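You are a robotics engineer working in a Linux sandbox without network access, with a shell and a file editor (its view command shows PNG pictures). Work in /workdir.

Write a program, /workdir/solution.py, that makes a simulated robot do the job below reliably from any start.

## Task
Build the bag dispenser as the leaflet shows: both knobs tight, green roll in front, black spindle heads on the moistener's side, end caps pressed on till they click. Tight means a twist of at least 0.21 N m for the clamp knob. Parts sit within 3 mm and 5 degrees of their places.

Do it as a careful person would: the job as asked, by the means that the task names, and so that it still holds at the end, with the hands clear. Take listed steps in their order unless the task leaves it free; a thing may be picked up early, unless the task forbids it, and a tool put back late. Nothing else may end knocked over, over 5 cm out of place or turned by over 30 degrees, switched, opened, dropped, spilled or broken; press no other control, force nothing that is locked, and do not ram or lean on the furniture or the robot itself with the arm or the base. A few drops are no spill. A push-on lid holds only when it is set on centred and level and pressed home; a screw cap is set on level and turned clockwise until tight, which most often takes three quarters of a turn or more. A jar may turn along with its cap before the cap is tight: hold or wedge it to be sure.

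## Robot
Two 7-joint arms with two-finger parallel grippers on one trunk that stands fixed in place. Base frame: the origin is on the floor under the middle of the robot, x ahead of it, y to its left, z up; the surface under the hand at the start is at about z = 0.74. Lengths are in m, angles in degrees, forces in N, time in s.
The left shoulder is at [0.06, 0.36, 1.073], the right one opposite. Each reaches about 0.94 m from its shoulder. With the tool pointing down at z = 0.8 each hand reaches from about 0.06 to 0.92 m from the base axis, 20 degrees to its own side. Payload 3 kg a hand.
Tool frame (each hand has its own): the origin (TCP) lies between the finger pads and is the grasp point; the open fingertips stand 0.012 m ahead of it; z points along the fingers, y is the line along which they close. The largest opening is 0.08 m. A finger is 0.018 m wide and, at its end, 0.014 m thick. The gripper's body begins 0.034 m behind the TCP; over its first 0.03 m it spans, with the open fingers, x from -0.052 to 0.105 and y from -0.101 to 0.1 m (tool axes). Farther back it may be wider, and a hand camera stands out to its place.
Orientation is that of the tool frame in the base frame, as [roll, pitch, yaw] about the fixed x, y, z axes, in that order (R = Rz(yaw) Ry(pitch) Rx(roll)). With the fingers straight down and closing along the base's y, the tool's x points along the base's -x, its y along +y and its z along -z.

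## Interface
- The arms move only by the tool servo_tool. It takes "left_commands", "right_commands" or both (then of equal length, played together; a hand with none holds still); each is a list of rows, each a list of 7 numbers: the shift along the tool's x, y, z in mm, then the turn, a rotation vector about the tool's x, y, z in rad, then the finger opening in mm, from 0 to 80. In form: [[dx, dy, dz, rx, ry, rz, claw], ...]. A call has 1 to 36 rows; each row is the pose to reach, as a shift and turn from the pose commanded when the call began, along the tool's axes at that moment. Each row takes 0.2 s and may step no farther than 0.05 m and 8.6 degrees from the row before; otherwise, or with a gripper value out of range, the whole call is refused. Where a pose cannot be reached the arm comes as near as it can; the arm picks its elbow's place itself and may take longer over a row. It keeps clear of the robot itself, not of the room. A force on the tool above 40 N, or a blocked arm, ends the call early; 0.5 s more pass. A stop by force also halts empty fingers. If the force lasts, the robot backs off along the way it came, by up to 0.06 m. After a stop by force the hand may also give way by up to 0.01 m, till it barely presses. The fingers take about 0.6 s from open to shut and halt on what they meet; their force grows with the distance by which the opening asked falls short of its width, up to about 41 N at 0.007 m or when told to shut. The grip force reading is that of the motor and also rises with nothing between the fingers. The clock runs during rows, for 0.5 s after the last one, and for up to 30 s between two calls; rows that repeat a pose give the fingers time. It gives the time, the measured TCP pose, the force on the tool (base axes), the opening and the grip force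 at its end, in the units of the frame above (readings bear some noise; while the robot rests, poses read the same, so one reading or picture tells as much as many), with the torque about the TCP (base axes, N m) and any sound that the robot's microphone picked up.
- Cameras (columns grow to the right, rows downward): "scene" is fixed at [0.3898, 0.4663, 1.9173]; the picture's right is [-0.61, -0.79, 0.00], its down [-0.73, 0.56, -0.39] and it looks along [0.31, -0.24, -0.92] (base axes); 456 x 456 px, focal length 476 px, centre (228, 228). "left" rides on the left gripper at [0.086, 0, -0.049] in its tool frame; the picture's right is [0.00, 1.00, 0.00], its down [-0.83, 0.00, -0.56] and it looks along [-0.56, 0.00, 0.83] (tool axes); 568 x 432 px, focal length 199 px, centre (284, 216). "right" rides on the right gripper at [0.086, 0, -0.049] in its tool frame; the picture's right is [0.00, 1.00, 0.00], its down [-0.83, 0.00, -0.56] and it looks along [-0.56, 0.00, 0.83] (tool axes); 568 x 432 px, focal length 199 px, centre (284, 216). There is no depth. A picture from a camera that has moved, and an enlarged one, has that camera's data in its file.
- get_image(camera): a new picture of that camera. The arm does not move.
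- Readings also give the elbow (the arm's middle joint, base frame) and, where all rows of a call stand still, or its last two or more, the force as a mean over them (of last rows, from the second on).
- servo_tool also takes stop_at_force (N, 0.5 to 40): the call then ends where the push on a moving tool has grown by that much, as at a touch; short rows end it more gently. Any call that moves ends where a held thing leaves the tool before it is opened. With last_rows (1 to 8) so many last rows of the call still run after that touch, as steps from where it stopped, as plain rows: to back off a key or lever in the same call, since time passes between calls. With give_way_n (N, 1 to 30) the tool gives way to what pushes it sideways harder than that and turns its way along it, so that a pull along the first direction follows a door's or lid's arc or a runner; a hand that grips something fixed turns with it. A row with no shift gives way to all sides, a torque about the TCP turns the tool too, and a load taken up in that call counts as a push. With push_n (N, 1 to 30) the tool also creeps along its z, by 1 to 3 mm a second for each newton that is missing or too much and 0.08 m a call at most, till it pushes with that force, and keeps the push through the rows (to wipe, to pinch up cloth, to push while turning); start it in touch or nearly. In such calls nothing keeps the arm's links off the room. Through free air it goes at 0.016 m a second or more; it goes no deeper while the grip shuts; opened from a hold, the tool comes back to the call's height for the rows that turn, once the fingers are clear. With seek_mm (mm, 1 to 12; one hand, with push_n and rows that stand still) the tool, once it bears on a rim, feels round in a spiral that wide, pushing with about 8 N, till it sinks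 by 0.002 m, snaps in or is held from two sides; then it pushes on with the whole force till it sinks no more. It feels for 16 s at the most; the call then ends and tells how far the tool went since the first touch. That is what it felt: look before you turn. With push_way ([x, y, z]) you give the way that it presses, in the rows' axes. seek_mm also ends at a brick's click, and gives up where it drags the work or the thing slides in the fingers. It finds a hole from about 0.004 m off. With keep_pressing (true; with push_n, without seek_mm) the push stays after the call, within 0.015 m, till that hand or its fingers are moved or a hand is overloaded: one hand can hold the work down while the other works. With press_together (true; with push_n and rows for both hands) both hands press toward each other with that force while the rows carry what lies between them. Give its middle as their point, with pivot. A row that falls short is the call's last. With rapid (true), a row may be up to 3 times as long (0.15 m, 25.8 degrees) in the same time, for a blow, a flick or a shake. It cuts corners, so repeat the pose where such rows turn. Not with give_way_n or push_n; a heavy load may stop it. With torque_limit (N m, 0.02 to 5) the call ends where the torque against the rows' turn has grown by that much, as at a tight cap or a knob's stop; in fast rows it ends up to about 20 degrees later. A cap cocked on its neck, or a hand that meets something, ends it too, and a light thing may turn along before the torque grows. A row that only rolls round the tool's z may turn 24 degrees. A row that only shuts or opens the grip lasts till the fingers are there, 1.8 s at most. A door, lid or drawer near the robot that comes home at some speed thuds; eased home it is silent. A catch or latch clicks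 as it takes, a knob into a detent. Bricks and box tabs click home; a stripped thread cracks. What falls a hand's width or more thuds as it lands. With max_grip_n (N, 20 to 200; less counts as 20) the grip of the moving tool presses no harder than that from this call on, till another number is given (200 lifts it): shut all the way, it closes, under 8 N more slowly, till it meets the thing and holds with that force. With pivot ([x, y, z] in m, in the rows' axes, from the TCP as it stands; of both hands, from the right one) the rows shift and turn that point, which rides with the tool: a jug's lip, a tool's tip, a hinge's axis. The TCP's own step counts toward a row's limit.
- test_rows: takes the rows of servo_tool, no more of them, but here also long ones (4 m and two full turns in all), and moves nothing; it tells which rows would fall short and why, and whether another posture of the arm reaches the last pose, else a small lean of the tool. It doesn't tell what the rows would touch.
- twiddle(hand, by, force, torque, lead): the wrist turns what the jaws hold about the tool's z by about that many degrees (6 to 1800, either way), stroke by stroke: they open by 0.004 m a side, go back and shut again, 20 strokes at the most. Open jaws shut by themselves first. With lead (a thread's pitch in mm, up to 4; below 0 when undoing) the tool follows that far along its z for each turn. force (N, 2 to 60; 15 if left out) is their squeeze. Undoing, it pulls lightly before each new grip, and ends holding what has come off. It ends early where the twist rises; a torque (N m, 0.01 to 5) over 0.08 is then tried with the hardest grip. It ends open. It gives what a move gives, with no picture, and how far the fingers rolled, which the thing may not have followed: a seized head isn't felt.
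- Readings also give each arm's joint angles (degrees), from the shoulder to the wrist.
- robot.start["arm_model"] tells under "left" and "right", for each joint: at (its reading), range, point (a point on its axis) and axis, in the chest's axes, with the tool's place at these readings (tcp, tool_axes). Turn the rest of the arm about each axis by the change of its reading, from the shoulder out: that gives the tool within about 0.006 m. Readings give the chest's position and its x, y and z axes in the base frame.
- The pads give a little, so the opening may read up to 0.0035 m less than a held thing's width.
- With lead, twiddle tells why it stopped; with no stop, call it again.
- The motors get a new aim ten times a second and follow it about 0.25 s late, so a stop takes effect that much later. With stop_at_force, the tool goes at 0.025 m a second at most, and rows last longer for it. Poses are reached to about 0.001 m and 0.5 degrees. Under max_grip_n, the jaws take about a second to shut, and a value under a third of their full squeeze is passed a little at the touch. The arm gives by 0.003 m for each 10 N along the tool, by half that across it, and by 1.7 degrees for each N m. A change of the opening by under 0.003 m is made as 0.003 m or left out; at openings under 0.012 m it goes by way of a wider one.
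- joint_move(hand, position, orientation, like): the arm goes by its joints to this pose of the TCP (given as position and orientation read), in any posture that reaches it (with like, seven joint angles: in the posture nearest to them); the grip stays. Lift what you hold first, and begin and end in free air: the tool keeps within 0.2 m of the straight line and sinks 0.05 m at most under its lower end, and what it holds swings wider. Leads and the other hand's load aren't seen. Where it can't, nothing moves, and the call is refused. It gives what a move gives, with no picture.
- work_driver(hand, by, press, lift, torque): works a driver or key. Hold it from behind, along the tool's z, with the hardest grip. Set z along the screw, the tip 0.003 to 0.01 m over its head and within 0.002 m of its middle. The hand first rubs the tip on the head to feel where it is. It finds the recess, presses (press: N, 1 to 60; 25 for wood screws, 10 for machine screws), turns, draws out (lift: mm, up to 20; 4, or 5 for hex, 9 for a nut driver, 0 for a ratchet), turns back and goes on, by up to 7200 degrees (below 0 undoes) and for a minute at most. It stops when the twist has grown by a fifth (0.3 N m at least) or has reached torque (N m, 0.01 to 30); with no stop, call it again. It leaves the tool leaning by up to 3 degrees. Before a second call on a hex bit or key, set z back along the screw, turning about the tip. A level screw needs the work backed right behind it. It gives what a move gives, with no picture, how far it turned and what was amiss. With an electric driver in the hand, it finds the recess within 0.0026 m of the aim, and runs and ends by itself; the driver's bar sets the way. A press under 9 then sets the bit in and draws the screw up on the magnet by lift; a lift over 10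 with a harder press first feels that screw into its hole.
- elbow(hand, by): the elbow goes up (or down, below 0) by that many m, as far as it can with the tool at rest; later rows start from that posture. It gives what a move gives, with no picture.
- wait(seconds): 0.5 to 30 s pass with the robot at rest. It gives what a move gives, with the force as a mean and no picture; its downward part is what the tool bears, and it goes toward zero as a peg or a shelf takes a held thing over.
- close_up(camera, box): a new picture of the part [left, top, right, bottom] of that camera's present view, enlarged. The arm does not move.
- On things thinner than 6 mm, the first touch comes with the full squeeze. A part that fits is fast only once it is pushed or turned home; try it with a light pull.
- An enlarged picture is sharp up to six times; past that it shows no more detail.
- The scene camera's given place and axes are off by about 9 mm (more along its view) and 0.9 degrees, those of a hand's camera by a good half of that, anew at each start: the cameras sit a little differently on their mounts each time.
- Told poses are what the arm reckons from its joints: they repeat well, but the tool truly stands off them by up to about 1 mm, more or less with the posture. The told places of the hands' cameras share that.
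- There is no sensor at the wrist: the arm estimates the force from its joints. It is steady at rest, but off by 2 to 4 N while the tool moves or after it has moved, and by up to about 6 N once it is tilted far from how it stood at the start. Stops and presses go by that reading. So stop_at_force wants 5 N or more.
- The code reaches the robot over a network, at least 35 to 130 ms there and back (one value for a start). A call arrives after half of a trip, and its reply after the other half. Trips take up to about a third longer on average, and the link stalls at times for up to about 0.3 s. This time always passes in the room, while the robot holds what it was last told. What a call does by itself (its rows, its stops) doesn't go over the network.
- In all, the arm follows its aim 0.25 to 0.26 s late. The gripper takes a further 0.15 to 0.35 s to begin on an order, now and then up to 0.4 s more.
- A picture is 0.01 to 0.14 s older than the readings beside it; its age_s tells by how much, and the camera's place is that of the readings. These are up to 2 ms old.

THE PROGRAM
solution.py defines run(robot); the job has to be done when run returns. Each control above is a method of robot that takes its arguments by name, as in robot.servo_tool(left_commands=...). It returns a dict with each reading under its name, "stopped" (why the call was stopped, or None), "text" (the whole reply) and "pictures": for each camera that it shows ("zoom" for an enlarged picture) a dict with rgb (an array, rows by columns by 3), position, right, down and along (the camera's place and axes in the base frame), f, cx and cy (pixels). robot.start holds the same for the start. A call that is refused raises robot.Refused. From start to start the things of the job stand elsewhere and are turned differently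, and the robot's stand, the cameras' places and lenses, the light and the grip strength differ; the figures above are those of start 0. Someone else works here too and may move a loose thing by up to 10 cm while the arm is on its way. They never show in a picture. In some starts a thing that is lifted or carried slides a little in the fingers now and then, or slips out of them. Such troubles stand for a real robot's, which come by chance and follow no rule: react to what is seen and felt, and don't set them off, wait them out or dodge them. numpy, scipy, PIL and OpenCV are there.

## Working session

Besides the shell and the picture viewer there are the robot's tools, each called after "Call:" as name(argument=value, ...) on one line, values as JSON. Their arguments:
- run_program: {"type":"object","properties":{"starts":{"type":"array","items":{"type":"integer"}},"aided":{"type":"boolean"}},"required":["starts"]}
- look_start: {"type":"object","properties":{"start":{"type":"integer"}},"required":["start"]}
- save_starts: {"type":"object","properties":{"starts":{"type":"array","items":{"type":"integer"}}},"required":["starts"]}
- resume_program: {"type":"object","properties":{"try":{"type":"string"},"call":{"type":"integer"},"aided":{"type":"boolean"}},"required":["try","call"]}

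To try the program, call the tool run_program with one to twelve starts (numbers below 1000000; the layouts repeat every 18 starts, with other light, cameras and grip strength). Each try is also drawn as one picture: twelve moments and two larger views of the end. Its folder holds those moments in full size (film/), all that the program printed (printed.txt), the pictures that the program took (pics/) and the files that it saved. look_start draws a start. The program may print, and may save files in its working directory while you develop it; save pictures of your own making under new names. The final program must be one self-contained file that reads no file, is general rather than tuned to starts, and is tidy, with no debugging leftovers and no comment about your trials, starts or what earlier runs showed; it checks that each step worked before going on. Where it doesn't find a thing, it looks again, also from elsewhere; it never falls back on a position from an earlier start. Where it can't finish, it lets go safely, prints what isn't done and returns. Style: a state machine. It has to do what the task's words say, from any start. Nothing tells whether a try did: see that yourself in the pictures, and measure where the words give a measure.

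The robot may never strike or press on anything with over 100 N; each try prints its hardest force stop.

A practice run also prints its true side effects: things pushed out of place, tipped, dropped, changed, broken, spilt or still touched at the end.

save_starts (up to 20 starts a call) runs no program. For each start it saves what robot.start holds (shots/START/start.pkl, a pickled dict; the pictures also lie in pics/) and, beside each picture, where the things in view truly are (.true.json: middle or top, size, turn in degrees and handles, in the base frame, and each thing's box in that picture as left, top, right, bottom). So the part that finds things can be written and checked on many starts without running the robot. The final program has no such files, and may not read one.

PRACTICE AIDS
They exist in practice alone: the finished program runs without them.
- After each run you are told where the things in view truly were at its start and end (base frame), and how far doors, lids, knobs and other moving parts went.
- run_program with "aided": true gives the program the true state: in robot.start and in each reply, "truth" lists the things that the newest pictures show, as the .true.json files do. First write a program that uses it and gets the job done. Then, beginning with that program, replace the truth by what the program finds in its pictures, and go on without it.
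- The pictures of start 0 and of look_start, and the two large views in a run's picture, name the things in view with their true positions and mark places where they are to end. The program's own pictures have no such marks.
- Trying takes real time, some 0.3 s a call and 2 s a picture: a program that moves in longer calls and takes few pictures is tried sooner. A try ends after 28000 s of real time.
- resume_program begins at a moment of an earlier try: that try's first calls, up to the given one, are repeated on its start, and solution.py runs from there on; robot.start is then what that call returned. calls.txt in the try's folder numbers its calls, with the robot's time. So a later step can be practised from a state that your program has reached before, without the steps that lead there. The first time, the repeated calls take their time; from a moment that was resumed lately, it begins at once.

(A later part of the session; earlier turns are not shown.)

```bash
cd /workdir; ls; cat src/a_core.py src/b_shape.py
```

```text
cs.py
devlib.py
exp1.py
exp2.py
exp3.py
exp4.py
exp5.py
g1.py
g2.py
geomfit.py
mont.py
pics
pl.py
runs
shots
show.py
solution.py
src
start0
tmp
"""Builds the bag dispenser of the leaflet with two arms.

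The parts are found by colour, measured by fitting edge models to the hand cameras' pictures,
and put together by a state machine in which every step is checked before the next one begins.
Lengths are in metres and angles in degrees; the part drawings are in millimetres.
"""
import heapq

import cv2
import numpy as np
from scipy.spatial.transform import Rotation

MM = 0.001
TABLE = 0.74
HANDS = ("left", "right")
X, Y, Z = np.eye(3)


# ---------------------------------------------------------------- geometry

def rot(axis, degrees):
    return Rotation.from_rotvec(np.asarray(axis, float) * np.radians(degrees)).as_matrix()


def frame(position=(0, 0, 0), axes=np.eye(3)):
    pose = np.eye(4)
    pose[:3, :3], pose[:3, 3] = axes, position
    return pose


def inv(pose):
    return frame(-pose[:3, :3].T @ pose[:3, 3], pose[:3, :3].T)


def apply(pose, points):
    return np.asarray(points, float) @ pose[:3, :3].T + pose[:3, 3]


def shifted(pose, shift):
    return frame(pose[:3, 3] + shift, pose[:3, :3])


def twist(values):
    return frame(values[:3], Rotation.from_rotvec(values[3:]).as_matrix())


def untwist(pose):
    return np.r_[pose[:3, 3], Rotation.from_matrix(pose[:3, :3]).as_rotvec()]


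def gap(a, b):
    """Distance and angle between two poses."""
    change = untwist(inv(a) @ b)
    return np.linalg.norm(change[:3]), np.degrees(np.linalg.norm(change[3:]))


def unit(vector):
    return vector / (np.linalg.norm(vector, axis=-1, keepdims=True) + 1e-12)


def wrap(degrees, period=360.0):
    return (degrees + period / 2) % period - period / 2


def heading(vector):
    return np.degrees(np.arctan2(vector[1], vector[0]))


def flat(x, y, yaw, z=TABLE):
    return frame((x, y, z), rot(Z, yaw))


def across(axis):
    """Two unit vectors at right angles to an axis and to each other."""
    first = unit(np.cross(axis, Z if abs(axis[2]) < 0.9 else X))
    return first, np.cross(axis, first)


# ---------------------------------------------------------------- part drawings

class Shape:
    """A part as edges to look for, and as boxes and rods that hide what lies behind them."""

    def __init__(self, step=2.0):
        self.step = step
        self.edges = np.zeros((0, 4, 3))
        self.boxes, self.rods = [], []

    def _add(self, points, tangents, face_a, face_b):
        rows = np.stack(np.broadcast_arrays(points * MM, tangents, face_a, face_b), axis=1)
        self.edges = np.concatenate([self.edges, rows])

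    def line(self, a, b, face_a, face_b):
        a, b = np.array(a, float), np.array(b, float)
        count = int(np.linalg.norm(b - a) / self.step + 0.63)
        if count:
            share = (np.arange(count)[:, None] + 1) / (count + 1)
            self._add(a + share * (b - a), unit(b - a), face_a, face_b)

    def rim(self, centre, axis, radius, side=1):
        """A circular edge of a face that looks along axis; side is -1 for a hole."""
        first, second = across(axis)
        count = max(16, int(2 * np.pi * radius / self.step * 1.5 + 0.63))
        angle = np.linspace(0, 2 * np.pi, count, endpoint=False)[:, None]
        radial = np.cos(angle) * first + np.sin(angle) * second
        self._add(np.array(centre) + radius * radial, np.cross(axis, radial), axis, side * radial)

    def plate(self, outline, axis, low, high):
        """The edges of a counter-clockwise outline drawn out along a coordinate axis."""
        normal, first, second = np.roll(np.eye(3), -axis, axis=0)
        corners = np.array([u * first + v * second for u, v in outline])
        sides = unit(np.cross(np.roll(corners, -1, axis=0) - corners, normal))
        for k, corner in enumerate(corners):
            after = corners[(k + 1) % len(corners)]
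            self.line(corner + low * normal, after + low * normal, -normal, sides[k])
            self.line(corner + high * normal, after + high * normal, normal, sides[k])
            self.line(corner + low * normal, corner + high * normal, sides[k - 1], sides[k])

    def solid(self, low, high):
        self.boxes.append((np.array(low) * MM, np.array(high) * MM))

    def box(self, low, high):
        self.plate([(low[0], low[1]), (high[0], low[1]), (high[0], high[1]), (low[0], high[1])], 2, low[2], high[2])
        self.solid(low, high)

    def rod(self, a, b, radius, rims=(True, True)):
        a, b = np.array(a, float), np.array(b, float)
        for end, axis, drawn in ((a, unit(a - b), rims[0]), (b, unit(b - a), rims[1])):
            if drawn:
                self.rim(end, axis, radius)
        self.rods.append((a * MM, b * MM, radius * MM))

    def seen_from(self, eye):
        """Points, tangents and outward normals (zero on creases) of the edges that face an eye."""
        points, tangents, face_a, face_b = self.edges.transpose(1, 0, 2)
        sight = unit(eye - points)
        front_a, front_b = (face_a * sight).sum(1) > 0, (face_b * sight).sum(1) > 0
        outward = (face_a + face_b) * (front_a != front_b)[:, None]
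        keep = front_a | front_b
        found = [np.stack([points, tangents, outward], axis=1)[keep]]
        for a, b, radius in self.rods:
            axis = unit(b - a)
            toward = (eye - a) - ((eye - a) @ axis) * axis
            ratio = radius / np.linalg.norm(toward)
            count = int(np.linalg.norm(b - a) / MM / self.step + 0.63)
            if ratio < 0.95 and count:
                share = (np.arange(count)[:, None] + 1) / (count + 1)
                for sign in (1, -1):
                    normal = ratio * unit(toward) + sign * np.sqrt(1 - ratio ** 2) * np.cross(axis, unit(toward))
                    found.append(np.stack(np.broadcast_arrays(a + share * (b - a) + radius * normal, axis, normal), axis=1))
        return np.concatenate(found).transpose(1, 0, 2)

    def hides(self, points, eye, margin):
        """Which points are hidden from an eye by the solids, grown by a margin."""
        rays = eye - points
        rays = np.where(np.abs(rays) < 1e-9, 1e-9, rays)
        hidden = np.zeros(len(points), bool)
        for low, high in self.boxes:
            near, far = (low - margin - points) / rays, (high + margin - points) / rays
            hidden |= np.minimum(near, far).max(1).clip(0) < np.maximum(near, far).min(1).clip(None, 1)
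        for a, b, radius in self.rods:
            axis = unit(b - a)
            height, climb = (points - a) @ axis, rays @ axis + 1e-12
            start, way = points - a - height[:, None] * axis, rays - climb[:, None] * axis
            speed = (way ** 2).sum(1) + 1e-15
            middle = -(start * way).sum(1) / speed
            spread = middle ** 2 - ((start ** 2).sum(1) - (radius + margin) ** 2) / speed
            half = np.sqrt(spread.clip(0))
            near, far = (-margin - height) / climb, (np.linalg.norm(b - a) + margin - height) / climb
            enter = np.maximum(middle - half, np.minimum(near, far)).clip(0)
            hidden |= enter < np.minimum(middle + half, np.maximum(near, far)).clip(None, 1)
        return hidden

    def hulls(self):
        """The corner points of each solid."""
        found = [np.array([(x, y, z) for x in (low[0], high[0]) for y in (low[1], high[1]) for z in (low[2], high[2])])
                 for low, high in self.boxes]
        angle = np.linspace(0, 2 * np.pi, 16, endpoint=False)[:, None]
        for a, b, radius in self.rods:
            first, second = across(unit(b - a))
            circle = radius * (np.cos(angle) * first + np.sin(angle) * second)
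            found.append(np.vstack([a + circle, b + circle]))
        return found
```

```bash
cd /workdir; cat devlib.py; cat show.py; cat mont.py; cat geomfit.py; cat g2.py
```

```text
import numpy as np, pickle, time
from scipy.spatial.transform import Rotation as Ro
def Rz(a): return Ro.from_euler('z',a,degrees=True).as_matrix()
def Ry(a): return Ro.from_euler('y',a,degrees=True).as_matrix()
def Rx(a): return Ro.from_euler('x',a,degrees=True).as_matrix()
DOWN=np.diag([-1.,1,-1])
def TT(p,R):
    T=np.eye(4);T[:3,:3]=R;T[:3,3]=p;return T
class Dev:
    def __init__(s,robot):
        s.r=robot;s.st=robot.start;s.grip={h:s.st[h+'_gripper_width']*1000 for h in('left','right')};s.log=[]
    def T(s,h): return TT(s.st[h+'_position'],Ro.from_euler('xyz',s.st[h+'_orientation'],degrees=True).as_matrix())
    def upd(s,r):
        s.st={**s.st,**r};return r
    def rows(s,h,G,grip=None,step=.04,ang=8,hold=0):
        D=np.linalg.inv(s.T(h))@G;rv=Ro.from_matrix(D[:3,:3]).as_rotvec()
        n=int(max(1,np.ceil(np.linalg.norm(D[:3,3])/step),np.ceil(np.degrees(np.linalg.norm(rv))/ang)))
        g=s.grip[h] if grip is None else grip
        s.grip[h]=g
        rows=[[*map(float,D[:3,3]*1000*k/n),*map(float,rv*k/n),float(min(g,80))] for k in range(1,n+1)]
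        return rows+[rows[-1]]*hold
    def move(s,h,G,grip=None,step=.04,ang=8,hold=0,show=True,**kw):
        t=time.time()
        r=s.upd(s.r.servo_tool(**{h+'_commands':s.rows(h,G,grip,step,ang,hold)},**kw))
        E=np.linalg.inv(G)@s.T(h)
        if show: print(h,'t',r['time_s'],'err',np.round(E[:3,3]*1000,1),np.round(np.degrees(Ro.from_matrix(E[:3,:3]).as_rotvec()),1),'pos',r[h+'_position'],'F',r[h+'_contact_force'],'M',r[h+'_torque'],'w',r[h+'_gripper_width'],r[h+'_finger_force'],'q',r[h+'_joint angles'],r['stopped'],r.get('sound'),list(r.get('pictures',{})),round(time.time()-t,2))
        return r
    def shot(s,cam,box=None,tag=''):
        r=s.r.get_image(camera=cam) if box is None else s.r.close_up(camera=cam,box=[float(b) for b in box])
        p=dict(r['pictures'][cam if box is None else 'zoom']);p['cam']=cam;p['tag']=tag
        if cam!='scene':p['T']=s.T(cam);p['q']=s.st[cam+'_joint angles'];p['w']=s.st[cam+'_gripper_width']
        s.log.append(p);return p
    def zoom(s,cam,P,rad,tag=''):
        T=s.T(cam);c=T[:3,:3]@[.086,0,-.049]+T[:3,3];d=T[:3,:3].T@(np.array(P)-c)
        al=np.array([-.563,0,.8265]);dn=np.array([-.8265,0,-.563]);z=d@al
        u=284+198.9*d[1]/z;v=216+198.9*(d@dn)/z;hh=min(215,max(36,198.9*rad/z));hw=hh*568/432
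        u=np.clip(u,hw,568-hw);v=np.clip(v,hh,432-hh)
        return s.shot(cam,[u-hw,v-hh,u+hw,v+hh],tag)
    def save(s): pickle.dump(s.log,open('log.pkl','wb'))
import sys,pickle,glob,os
from PIL import Image, ImageDraw
def last(): return sorted(glob.glob('/workdir/runs/*'),key=lambda s:int(os.path.basename(s).split('_')[0]))[-1]
def load(run=None):
    run=last() if run in(None,'-') else glob.glob(f'/workdir/runs/{int(run):03d}_*')[0]
    return pickle.load(open(run+'/log.pkl','rb'))
def sheet(arrs,out,cols=2,scale=1,labels=None):
    ims=[Image.fromarray(a) for a in arrs]
    w=max(i.width for i in ims); h=max(i.height for i in ims)
    M=Image.new('RGB',(w*cols,h*((len(ims)+cols-1)//cols)))
    for k,i in enumerate(ims):
        if labels: ImageDraw.Draw(i).text((3,3),str(labels[k]),fill=(255,255,0))
        M.paste(i,((k%cols)*w,(k//cols)*h))
    if scale!=1: M=M.resize((int(M.width*scale),int(M.height*scale)),Image.LANCZOS)
    M.save(out)
if __name__=='__main__':
    L=load(sys.argv[1])
    if len(sys.argv)==2:
        print(' '.join(f"{i}:{p['tag']}" for i,p in enumerate(L)))
    else:
        idx=[int(i) for i in sys.argv[4:]]
        sheet([L[i]['rgb'] for i in idx],'/workdir/tmp/a.png',int(sys.argv[2]),float(sys.argv[3]),[f"{i} {L[i]['tag']}" for i in idx])
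import sys
from PIL import Image
def mont(files, out, cols=3, scale=1.0):
    ims=[Image.open(f).convert('RGB') for f in files]
    w=max(i.width for i in ims); h=max(i.height for i in ims)
    rows=(len(ims)+cols-1)//cols
    M=Image.new('RGB',(w*cols,h*rows))
    for k,i in enumerate(ims): M.paste(i,((k%cols)*w,(k//cols)*h))
    if scale!=1: M=M.resize((int(M.width*scale),int(M.height*scale)),Image.LANCZOS)
    M.save(out)
if __name__=='__main__':
    mont(sys.argv[4:],sys.argv[1],int(sys.argv[2]),float(sys.argv[3]))
# offline: fit dimensions + poses + mounts to logged pictures
import sys; sys.path.insert(0,'/workdir')
exec(open('/workdir/src/a_core.py').read()); exec(open('/workdir/src/b_shape.py').read())
from show import load,sheet
np.set_printoptions(suppress=True,precision=2,linewidth=170)
MOUNT0=frame((.086,0,-.0492),Rotation.from_euler('ZYX',[90,0,-34.22],degrees=True).as_matrix())
OPP=np.array([[.577,.577,.577],[1.06,-1.06,0],[.61,.61,-1.22]],np.float32)
def gripper(w):
    s=Shape();w=w*500
    for g in(1,-1):
        for a,b,c,d,e in((0,15,9.5,-10,12.5),(6,24,10.5,-24,-8),(4,27,11,-46,-22)):
            s.solid((-c,min(g*(w+a),g*(w+b)),d),(c,max(g*(w+a),g*(w+b)),e))
    s.solid((-22,-102,-100),(22,102,-33));return s
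def prep(p):
    if 'F' not in p: p['F']=cv2.GaussianBlur(p['rgb'].astype(np.float32)@OPP.T,(0,0),.7)
def proj(p,Xc): return p['f']*Xc[:,:2]/Xc[:,2:]+[p['cx']-.5,p['cy']-.5]
def measure(p,uv,n,R,sig):
    o=np.arange(-R-2,R+3,dtype=np.float32);t=np.stack([-n[:,1],n[:,0]],1);prof=0
    for k in(-1.5,0,1.5):
        q=(uv[:,None]+o[None,:,None]*n[:,None]+k*t[:,None]).astype(np.float32)
        prof=prof+cv2.remap(p['F'],q[...,0],q[...,1],cv2.INTER_LINEAR,borderMode=cv2.BORDER_REPLICATE)/3
    m=np.linalg.norm(prof[:,2:]-prof[:,:-2],axis=2);c=m[:,1:-1];pk=(c>=m[:,:-2])&(c>m[:,2:])
    sc=pk*c**2/(c**2+12**2)*np.exp(-.5*(o[2:-2][None]/sig[:,None])**2);i=sc.argmax(1);r=np.arange(len(i))
    a,b,d=m[r,i],m[r,i+1],m[r,i+2]
    return o[2:-2][i]+.5*(a-d)/np.minimum(a-2*b+d,-1e-6),pk[r,i]*b**2/(b**2+12**2)*(b>5)
def visible(p,mount,objs,o,S):
    C=p['T']@mount;T=o['T'] if not o.get('held') else p['T']@o['T'];eye=apply(inv(T),C[:3,3]);P,t,out=S.seen_from(eye)
    W=apply(T,P);Xc=apply(inv(C),W);ok=Xc[:,2]>.02;Xc[~ok,2]=1;uv=proj(p,Xc);H,Wd=p['rgb'].shape[:2]
    ok&=(uv[:,0]>3)&(uv[:,1]>3)&(uv[:,0]<Wd-4)&(uv[:,1]<H-4)
    ok&=~S.hides(P,eye,-.0002)
    for q in objs:
        if q is not o:
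            Tq=q['T'] if not q.get('held') else p['T']@q['T']
            ok&=~q['S'].hides(apply(inv(Tq),W),apply(inv(Tq),C[:3,3]),-.0002)
    ok&=~gripper(p['w']).hides(apply(inv(p['T']),W),mount[:3,3],.001)
    Rc=C[:3,:3].T@T[:3,:3];d=proj(p,Xc+1e-4*t@Rc.T)-uv;n=unit(np.stack([d[:,1],-d[:,0]],1))
    return ok,P,Xc,uv,n,Rc,eye
def gfit(objs,views,mounts,dims,free,sigs,mfree=True,vfree=0):
    for p in views:prep(p);p.setdefault('dT',np.zeros(6));p.setdefault('T0',p['T'].copy())
    no=len(objs);N=6*no+12+len(free)+6*len(views)
    for sg in sigs:
        for o in objs:o['S']=o['mk'](dims)
        alt={k:[o['mk']({**dims,k:dims[k]+1e-3}) for o in objs] for k in free}
        A=[];b=[];w=[];px=[]
        for vi,p in enumerate(views):
            mi=HANDS.index(p['cam'])
            for oi,o in enumerate(objs):
                if 'only' in o and p['id'] not in o['only']:continue
                ok,P,Xc,uv,n,Rc,eye=visible(p,mounts[p['cam']],objs,o,o['S'])
                if ok.sum()<3:continue
                Pa=P;P,Xc,uv,n=P[ok],Xc[ok],uv[ok],n[ok];s=np.maximum(sg*MM*p['f']/Xc[:,2],1.)
                off,st=measure(p,uv,n,int(min(40,2.5*s.max()))+1,s)
                g=np.c_[n,-(n*Xc[:,:2]).sum(1)/Xc[:,2]]*p['f']/Xc[:,2:];go=g@Rc;J=np.zeros((len(P),N))
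                J[:,6*oi:6*oi+6]=np.c_[go,np.cross(P,go)];J[:,6*no+6*mi:6*no+6*mi+6]=-np.c_[g,np.cross(Xc,g)]
                if not o.get('held'):
                    M=mounts[p['cam']];gt=g@M[:3,:3].T;k=6*no+12+len(free)+6*vi;J[:,k:k+6]=-np.c_[gt,np.cross(apply(M,Xc),gt)]
                for ki,k in enumerate(free):
                    P2=alt[k][oi].seen_from(eye)[0]
                    if len(P2)==len(Pa):J[:,6*no+12+ki]=((P2-Pa)[ok]*go).sum(1)/1e-3
                A.append(J);b.append(off);w.append(st);px.append(s)
        A,b,w,px=map(np.concatenate,(A,b,w,px))
        pri=np.concatenate([np.array(o['dof'])*[.01,.01,.01,.1,.1,.1] for o in objs]+[np.array([.005]*3+[.01]*3)*mfree]*2+[np.ones(len(free))*2]+[np.array([.0002]*3+[.0006]*3)*vfree]*len(views))
        x0=np.zeros(N);x0[N-6*len(views):]=-np.concatenate([p['dT'] for p in views])
        f=pri>0;x=np.zeros(N)
        for it in range(8):
            r=b-A@x;ww=w/(1+(r/np.maximum(.5*px,.5))**2)**2/np.maximum(.5*px,.7)**2*.1
            x[f]=np.linalg.solve((A[:,f].T*ww)@A[:,f]+np.diag(pri[f]**-2.),A[:,f].T@(ww*b)+x0[f]*pri[f]**-2.)
        for oi,o in enumerate(objs):o['T']=o['T']@twist(x[6*oi:6*oi+6])
        for mi,h in enumerate(HANDS):mounts[h]=mounts[h]@twist(x[6*no+6*mi:6*no+6*mi+6])
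        for ki,k in enumerate(free):dims[k]+=x[6*no+12+ki]
        for vi,p in enumerate(views):
            k=6*no+12+len(free)+6*vi;p['dT']=p['dT']+x[k:k+6];p['T']=p['T0']@twist(p['dT'])
    r=b-A@x;print('n',len(r),'inl',round(float(np.mean((np.abs(r)<1)&(w>.2))),2),'med',np.median(np.abs(r[w>.2])).round(2))
    for o in objs:o['S']=o['mk'](dims)
def overlay(objs,views,mounts,cols=2,scale=1,out='/workdir/tmp/a.png'):
    ims=[]
    for p in views:
        im=p['rgb'].copy()
        for o in objs:
            ok,P,Xc,uv,n,Rc,eye=visible(p,mounts[p['cam']],objs,o,o['S'])
            for u in uv[ok]:cv2.circle(im,(int(u[0]*16),int(u[1]*16)),12,(255,0,255),-1,cv2.LINE_AA,4)
        ims.append(im)
    sheet(ims,out,cols,scale,[p['id'] for p in views])
def logs(*runs):
    V={}
    for r in runs:
        for i,p in enumerate(load(r)):p['id']=f'{r}.{i}';V[p['id']]=p
    return V
def rep(objs,mounts,dims,free):
    for o in objs:print(o['n'],o['T'][:3,3]*1000,Rotation.from_matrix(o['T'][:3,:3]).as_euler('xyz',degrees=True))
    for h in HANDS:d=untwist(inv(MOUNT0)@mounts[h]);print(h,d[:3]*1000,np.degrees(d[3:]))
    print({k:round(float(dims[k]),2) for k in free})
D=dict(bl=142,bw=88,bt=5,sx=117,sh=28,sr=4,px=80,py=22,pr=3,ph=12,rx=116,ry=-62,ro=26,ri=22,rh=11,
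 wl=83,wt=3,wh=85,fw=35,fi=-18,fo=66,ft=6,hy=32,hz=52,hr=7,n0=68,n1=75,nd=14,cpx=16,cpy=22,cpr=4,csx=50,csr=5)
def base(d):
    s=Shape(3);s.box((-d['bl'],-d['bw'],0),(d['bl'],d['bw'],d['bt']));s.step=1.5
    for g in(1,-1):
        s.rod((g*d['sx'],0,d['bt']),(g*d['sx'],0,d['sh']),d['sr'],(False,False));s.rim((g*d['sx'],0,d['sh']+.3),Z,d['sr']-.6)
        for k in(1,-1):s.rod((g*d['px'],k*d['py'],d['bt']),(g*d['px'],k*d['py'],d['ph']),d['pr'],(True,False))
    s.rod((d['rx'],d['ry'],d['bt']),(d['rx'],d['ry'],d['rh']),d['ro']);s.rim((d['rx'],d['ry'],d['rh']),Z,d['ri'],-1)
    return s
def cheek(d):
    s=Shape(2);L,H,a,b,n=d['wl'],d['wh'],d['n0'],d['n1'],d['wh']-d['nd'];t=d['wt']
    s.plate([(-L,0),(L,0),(L,H),(b,H),(b,n),(a,n),(a,H),(-a,H),(-a,n),(-b,n),(-b,H),(-L,H)],0,-t,t)
    s.solid((-t,-L,0),(t,L,n));s.solid((-t,-a,0),(t,a,H));s.solid((-t,b,0),(t,L,H));s.solid((-t,-L,0),(t,-b,H))
    s.box((d['fi'],-d['fw'],0),(d['fo'],d['fw'],d['ft']))
    for g in(1,-1):
        for k in(1,-1):s.rim((g*t,k*d['hy'],d['hz']),g*X,d['hr'],-1)
        s.rim((d['cpx'],g*d['cpy'],d['ft']),Z,d['cpr'],-1)
    s.rim((d['csx'],0,d['ft']),Z,d['csr'],-1);return s
from geomfit import *
import pickle
V=logs(5,6)
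D,mounts=pickle.load(open('tmp/g1.pkl','rb'))
D.update(kr=15,k0=14,kh=30,ks=9,mr=20,mh=26,mr2=16,mh2=33,m0=1,sl=140,sr2=6,hl=20,hr2=12,rr=25.5,rl=56,rc=8,rc2=10,cr=11,cl=9.5,cb=7,
 nl=78,nt=2.5,nh=75,tl=78,tt=2.5,th=36,th2=46,t0=24,t1=38,t2=27,t3=35,Bl=85,Bw=42,Bh=20,Rl=55,Rw=52,Rb=6,Rt=5,Rh=28,Ry=47)
def knob(d):
    s=Shape(1.5);s.rod((0,0,d['k0']),(0,0,d['kh']),d['kr']);s.rod((0,0,0),(0,0,d['k0']),d['ks'],(True,False));return s
def moist(d):
    s=Shape(1.5);s.rod((0,0,d['m0']),(0,0,d['mh']),d['mr']);s.rod((0,0,d['mh']),(0,0,d['mh2']),d['mr2'],(False,True));return s
def spindle(d):
    s=Shape(2);s.rod((-d['hl'],0,0),(0,0,0),d['hr2']);s.rod((0,0,0),(d['sl'],0,0),d['sr2'],(True,False));return s
def roll(d):
    s=Shape(2);s.rod((-d['rl'],0,0),(d['rl'],0,0),d['rr'])
    for g in(1,-1):s.rim((g*d['rl'],0,0),g*X,d['rc'],-1);s.rim((g*d['rl'],0,0),g*X,d['rc2'],-1)
    return s
def cap(d):
    s=Shape(1.5);s.rod((-d['cl'],0,0),(d['cl'],0,0),d['cr']);s.rim((d['cl']+.5,0,0),X,d['cb'],-1);return s
def notice(d):
    s=Shape(2);s.box((-d['nl'],-d['nt'],0),(d['nl'],d['nt'],d['nh']));return s
def tongue(d):
    s=Shape(2);L,h,H=d['tl'],d['th'],d['th2'];a,b,c,e=d['t0'],d['t1'],d['t2'],d['t3']
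    o=[(-L,0),(L,0),(L,h),(b,h),(e,H),(c,H),(a,h),(-a,h),(-c,H),(-e,H),(-b,h),(-L,h)]
    s.plate([(v,u) for u,v in o[::-1]],1,-d['tt'],d['tt']);s.solid((-L,-d['tt'],0),(L,d['tt'],h))
    for g in(1,-1):s.solid((min(g*c,g*e),-d['tt'],0),(max(g*c,g*e),d['tt'],H))
    return s
def block(d):
    s=Shape(2);s.box((-d['Bl'],-d['Bw'],0),(d['Bl'],d['Bw'],d['Bh']));return s
P3=[1,1,0,0,0,1];P2=[1,1,0,0,0,0]
if __name__=='__main__':
    objs=[dict(n='knob',mk=knob,T=flat(.636,-.134,0),dof=P2),dict(n='moist',mk=moist,T=flat(.819,-.279,0),dof=P2),
      dict(n='sp',mk=spindle,T=flat(.653,-.325,101,.766)@frame((-.063,0,0)),dof=[1,1,1,0,0,1]),dict(n='sp',mk=spindle,T=flat(.712,-.316,101,.766)@frame((-.063,0,0)),dof=[1,1,1,0,0,1])]
    objs[2]['T']=flat(.653,-.325,98,.766)@frame((-.063,0,0));objs[3]['T']=flat(.712,-.316,98,.766)@frame((-.063,0,0))
    views=[V[f'6.{i}'] for i in range(23)]
    free='kr k0 kh ks mr mh mr2 mh2 m0 sr2 hl hr2'.split()
    gfit(objs,views,mounts,D,[],[3,2,2,1.5],0)
    gfit(objs,views,mounts,D,free,[2,1.5,1.5,1,1,.7,.5,.5],0);rep(objs,mounts,D,free)
    overlay(objs,[V[k] for k in '6.2 6.21 6.15 6.16'.split()],mounts,4,.7,'tmp/b.png')
    objs=[dict(n='green',mk=roll,T=flat(.636,.418,76,.7655),dof=P3),dict(n='red',mk=roll,T=flat(.717,.428,89,.7655),dof=P3),
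      dict(n='cap',mk=cap,T=flat(.595,.508,-111,.751),dof=P3),dict(n='cap',mk=cap,T=flat(.722,.574,-112,.751),dof=P3),
      dict(n='cheek',mk=cheek,T=flat(.967,.295,-22)@frame((-.0285,0,0)),dof=P3),dict(n='base',mk=base,T=flat(.7312,.119,-98.77),dof=P3),
      dict(n='notice',mk=notice,T=flat(.886,.491,-118,.748),dof=P3),dict(n='tongue',mk=tongue,T=flat(.837,.518,-118,.748),dof=P3),dict(n='block',mk=block,T=flat(.862,.504,-118),dof=P3)]
    views=[V[f'6.{i}'] for i in range(37,57)]
    gfit(objs,[p for p in views if p['f']<300],mounts,D,[],[6,6,5,4,3,2,2,1.5]);rep(objs,mounts,D,[])
    free='rr rl rc rc2 cr cl cb nl nt nh tl tt th th2 t0 t1 t2 t3 Bl Bw Bh'.split()
    gfit(objs,views,mounts,D,[],[2,1.5])
    gfit(objs,views,mounts,D,free,[2,1.5,1.5,1,1,.7,.5,.5]);rep(objs,mounts,D,free)
    overlay(objs,[V[k] for k in '6.45 6.43 6.53 6.55 6.54 6.56'.split()],mounts,3,.9)
    pickle.dump((D,mounts),open('tmp/g2.pkl','wb'))
```

```bash
cd /workdir; cat pl.py; python3 show.py 6; ls shots shots/0 shots/0/pics; cat shots/0/pics/*right*.true.json | head -c 2500
```

```text
import json,numpy as np,cv2,heapq,time,sys
from scipy.ndimage import distance_transform_edt
def truth(s):
    T={}
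    for c in ['scene','left','right']:
        for t in json.load(open(f'/workdir/shots/{s}/pics/000_{c}.true.json'))['things']:T[(t['name'],tuple(t['centre']))]=t
    return list(T.values())
def rect(c,yaw,x0,x1,y0,y1):
    a=np.radians(yaw);R=np.array([[np.cos(a),-np.sin(a)],[np.sin(a),np.cos(a)]])
    return np.array([[x0,y0],[x1,y0],[x1,y1],[x0,y1]])@R.T+c[:2]
def polys(T,skip=()):
    P=[]
    for t in T:
        n,c,y=t['name'],np.array(t['centre']),t['yaw']
        if any(k in n for k in skip):continue
        if 'cheek' in n:P+=[rect(c,y,-.031,-.026,-.083,.083),rect(c,y,-.042,.042,-.034,.034)]
        elif 'produce' in n:P.append(rect(c,y,-.026,.026,-.056,.056))
        elif 'roll spindle' in n:P.append(rect(c,y,-.012,.012,-.083,.083))
        elif 'rest' in n:P.append(rect(c,y,-.055,.055,-.052,.052))
        elif 'tongue' in n:P.append(rect(c,y,-.088,.088,-.023,.078))
        elif n in('clamp knob','end cap','finger moistener'):r=t['size'][0]/2;P.append(rect(c,y,-r,r,-r,r))
    return P
RES=.004;X0,Y0=.35,-.6
def plan(P,b,edge=.55,margin=.012):
    occ=np.zeros((200,330),np.uint8)
    for p in P:cv2.fillConvexPoly(occ,np.round((p-[X0,Y0])[:,::-1]/RES).astype(np.int32),1)
    occ[int((.96-X0)/RES):]=1
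    dist=distance_transform_edt(1-occ)*RES
    o=np.array([(x,y) for x in np.linspace(-.142,.142,21) for y in np.linspace(-.088,.088,13) if abs(x)>.14 or abs(y)>.085])
    rem=(-90-b[2]+180)%360-180;N=72
    def pose(x,y,t):
        c,s=np.cos(t),np.sin(t);q=o@np.array([[c,s],[-s,c]])+[x-X0,y-Y0]
        i=np.round(q/RES).astype(int);return dist[i[:,0].clip(0,199),i[:,1].clip(0,329)].min()
    t0=np.radians(b[2]);c0=pose(b[0],b[1],t0);m=min(margin,c0-.001)
    heap=[(0,0,0,b[0],b[1],t0,0,None,None)];seen={};k=0
    while heap:
        f,g,_,x,y,t,s,mv,par=heapq.heappop(heap)
        if mv=='goal':
            path=[]
            while par:path.append(par[0]);par=par[1]
            return g,path[::-1],len(seen)
        key=(round(x/.008),round(y/.008),round(np.degrees(t)/2.5)%144,s)
        if key in seen:continue
        seen[key]=1;node=((x,y,t,s,mv),par)
        err=(-90-np.degrees(t)+180)%360-180
        if abs(err)<3 and x>edge+.09 and np.hypot(x+.012,.36-y)<.785 and y<.14:
            k+=1;gg=g+3*np.hypot(x-.665,.6*(y-.04));heapq.heappush(heap,(gg,gg,k,x,y,t,s,'goal',node))
        for s2 in(1,-1):
            for mv2 in((1,0),(-1,0),(0,1),(0,-1)):
                t2=t+np.radians(5)*mv2[1];ax=x-s2*.145*np.cos(t)+.015*mv2[0]*np.cos(t);ay=y-s2*.145*np.sin(t)+.015*mv2[0]*np.sin(t)
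                x2,y2=ax+s2*.145*np.cos(t2),ay+s2*.145*np.sin(t2)
                if x2<edge+.03 or ax-.088*abs(np.sin(t2))<edge+.004 or abs(y2)>.3:continue
                hx,hy=x2+s2*.115*np.cos(t2),y2+s2*.115*np.sin(t2)
                if np.hypot(hx-.06,abs(hy)-.36)>.84:continue
                c=pose(x2,y2,t2)
                if c<m:continue
                g2=g+(.015 if mv2[0] else .022)*(1+3*max(0,.03-c)/.02)+.4*(s2!=s)+.03*(mv2!=mv)
                e2=abs((-90-np.degrees(t2)+180)%360-180)
                k+=1;heapq.heappush(heap,(g2+e2*.0044+max(0,np.hypot(x2-.665,y2-.04)-.05)*.0,g2,k,x2,y2,t2,s2,mv2,node))
    return None,None,len(seen)
if __name__=='__main__':
  for s in range(18):
    T=truth(s);b=[t for t in T if 'base' in t['name']][0];b=(*b['centre'][:2],b['yaw'])
    for skip in((),('knob',),('knob','produce'),('knob','cheek')):
        t=time.time();g,path,n=plan(polys(T,skip),b)
        if path:
            seq=[]
            for p in path[1:]:
                if seq and seq[-1][:2]==[p[3],p[4]]:seq[-1][2]+=1
                else:seq.append([p[3],p[4],1])
            print(s,b,skip,round(g,2),'grips',1+sum(a[0]!=c[0] for a,c in zip(seq,seq[1:])),'segs',len(seq),'end',np.round(path[-1][:2],3),n,round(time.time()-t,1));break
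        print(s,b,skip,'none',n,round(time.time()-t,1))
0:knob 1:full 2:knob 3:full 4:knob 5:full 6:knob 7:full 8:spindle 9:tip 10:head 11:spindle 12:tip 13:head 14:spindle 15:tip 16:head 17:spindle 18:tip 19:head 20:moist 21:moist 22:moist 23:leaflet 24:leaflet 25:leaflet 26:leaflet 27:leaflet 28:leaflet 29:fing 30:fing 31:fing 32:fing 33:fing 34:fing 35:fing 36:fing 37:roll 38:full 39:cap 40:cap2 41:roll 42:full 43:cap 44:cap2 45:roll 46:full 47:cap 48:cap2 49:roll 50:full 51:cap 52:cap2 53:plates 54:plates 55:plates 56:plates
shots:
0
1
10
11
12
13
14
15
16
17
18
2
25
3
36
4
43
5
6
7
8
9

shots/0:
pics
start.pkl

shots/0/pics:
000_left.json
000_left.png
000_left.true.json
000_right.json
000_right.png
000_right.true.json
000_scene.json
000_scene.png
000_scene.true.json
{"time_s": 0.0, "things": [{"name": "dispenser base", "centre": [0.756, 0.109, 0.754], "size": [0.284, 0.176, 0.028], "yaw": -5.0, "tilt": 0, "foot_top_z": [0.74, 0.768], "box": [355, 159, 508, 279]}, {"name": "dispenser cheek", "centre": [0.857, -0.126, 0.782], "size": [0.084, 0.166, 0.085], "yaw": -49.0, "tilt": 0, "foot_top_z": [0.74, 0.825], "box": [277, 235, 337, 307]}, {"name": "dispenser cheek", "centre": [0.913, 0.34, 0.782], "size": [0.084, 0.166, 0.085], "yaw": 88.0, "tilt": 0, "foot_top_z": [0.74, 0.825], "box": [455, 255, 531, 330]}, {"name": "green produce roll", "centre": [0.632, 0.389, 0.765], "size": [0.051, 0.051, 0.112], "yaw": -177.0, "tilt": 90, "foot_top_z": [0.74, 0.791]}, {"name": "roll spindle", "centre": [0.664, -0.306, 0.766], "size": [0.024, 0.024, 0.166], "yaw": -178.0, "tilt": 90, "foot_top_z": [0.754, 0.778], "box": [149, 187, 250, 201]}, {"name": "red produce roll", "centre": [0.717, 0.39, 0.765], "size": [0.051, 0.051, 0.112], "yaw": -164.0, "tilt": 90, "foot_top_z": [0.74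, 0.791], "box": [532, 211, 568, 243]}, {"name": "roll spindle", "centre": [0.724, -0.306, 0.766], "size": [0.024, 0.024, 0.166], "yaw": -178.0, "tilt": 90, "foot_top_z": [0.754, 0.778], "box": [161, 216, 253, 229]}, {"name": "tongue bar", "centre": [0.9, 0.507, 0.771], "size": [0.156, 0.005, 0.046], "yaw": -102.0, "tilt": 0, "foot_top_z": [0.748, 0.794], "box": [535, 277, 568, 294]}, {"name": "notice plate", "centre": [0.954, 0.496, 0.785], "size": [0.156, 0.005, 0.075], "yaw": -102.0, "tilt": 0, "foot_top_z": [0.748, 0.823], "box": [520, 293, 568, 321]}, {"name": "finger moistener", "centre": [0.816, -0.339, 0.756], "size": [0.04, 0.04, 0.033], "yaw": -91.0, "tilt": 0, "foot_top_z": [0.74, 0.773], "box": [193, 243, 215, 264]}, {"name": "clamp knob", "centre": [0.651, -0.091, 0.755], "size": [0.03, 0.03, 0.031], "yaw": -1.0, "tilt": 0, "foot_top_z": [0.74, 0.771], "box": [318, 178, 337, 198]}, {"name": "clamp knob", "centre": [0.704, -0.175, 0.755], "size": [0.03, 0.03, 0.031], "yaw": -112.0, "tilt": 0, "foot_top_z": [0.74, 0.771], "box": [270, 203, 286, 222]}, {"name": "end cap", "centre": [0.601, 0.556, 0.751], "size": [0.022, 0.022, 0.02], "yaw": -156.0, "tilt": 90, "foot_top_z": [0.74, 0.762]}, {"name": "end cap", "centre": [0.823, 0.528, 0.751], "size": [0.022, 0.022, 0.02], "yaw": -178.0, "tilt": 90, "foot_top_z": [0.74, 0.762]}, {"name": "spindle rest", "centre": [0.694, -0.294, 0.754], "size": [0.11, 0.104, 0.028], "yaw": -90.0, "tilt": 0, "foot_to
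```

View /workdir/start0/pics/000_scene.png

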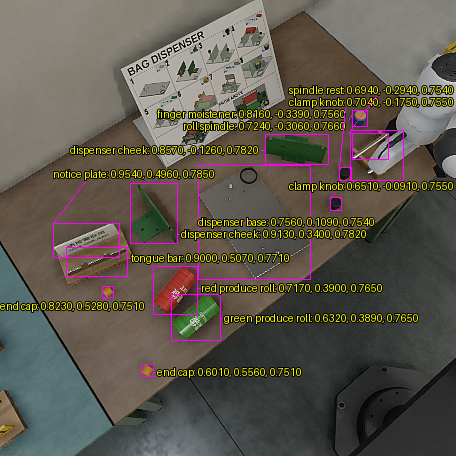

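```bash
cd /workdir; python3 show.py 6 3 1 23 24 25 26 27 28; cp tmp/a.png tmp/b.png; python3 show.py 6 3 1 53 54 55 56 43 45
```

```text
(no output)
```

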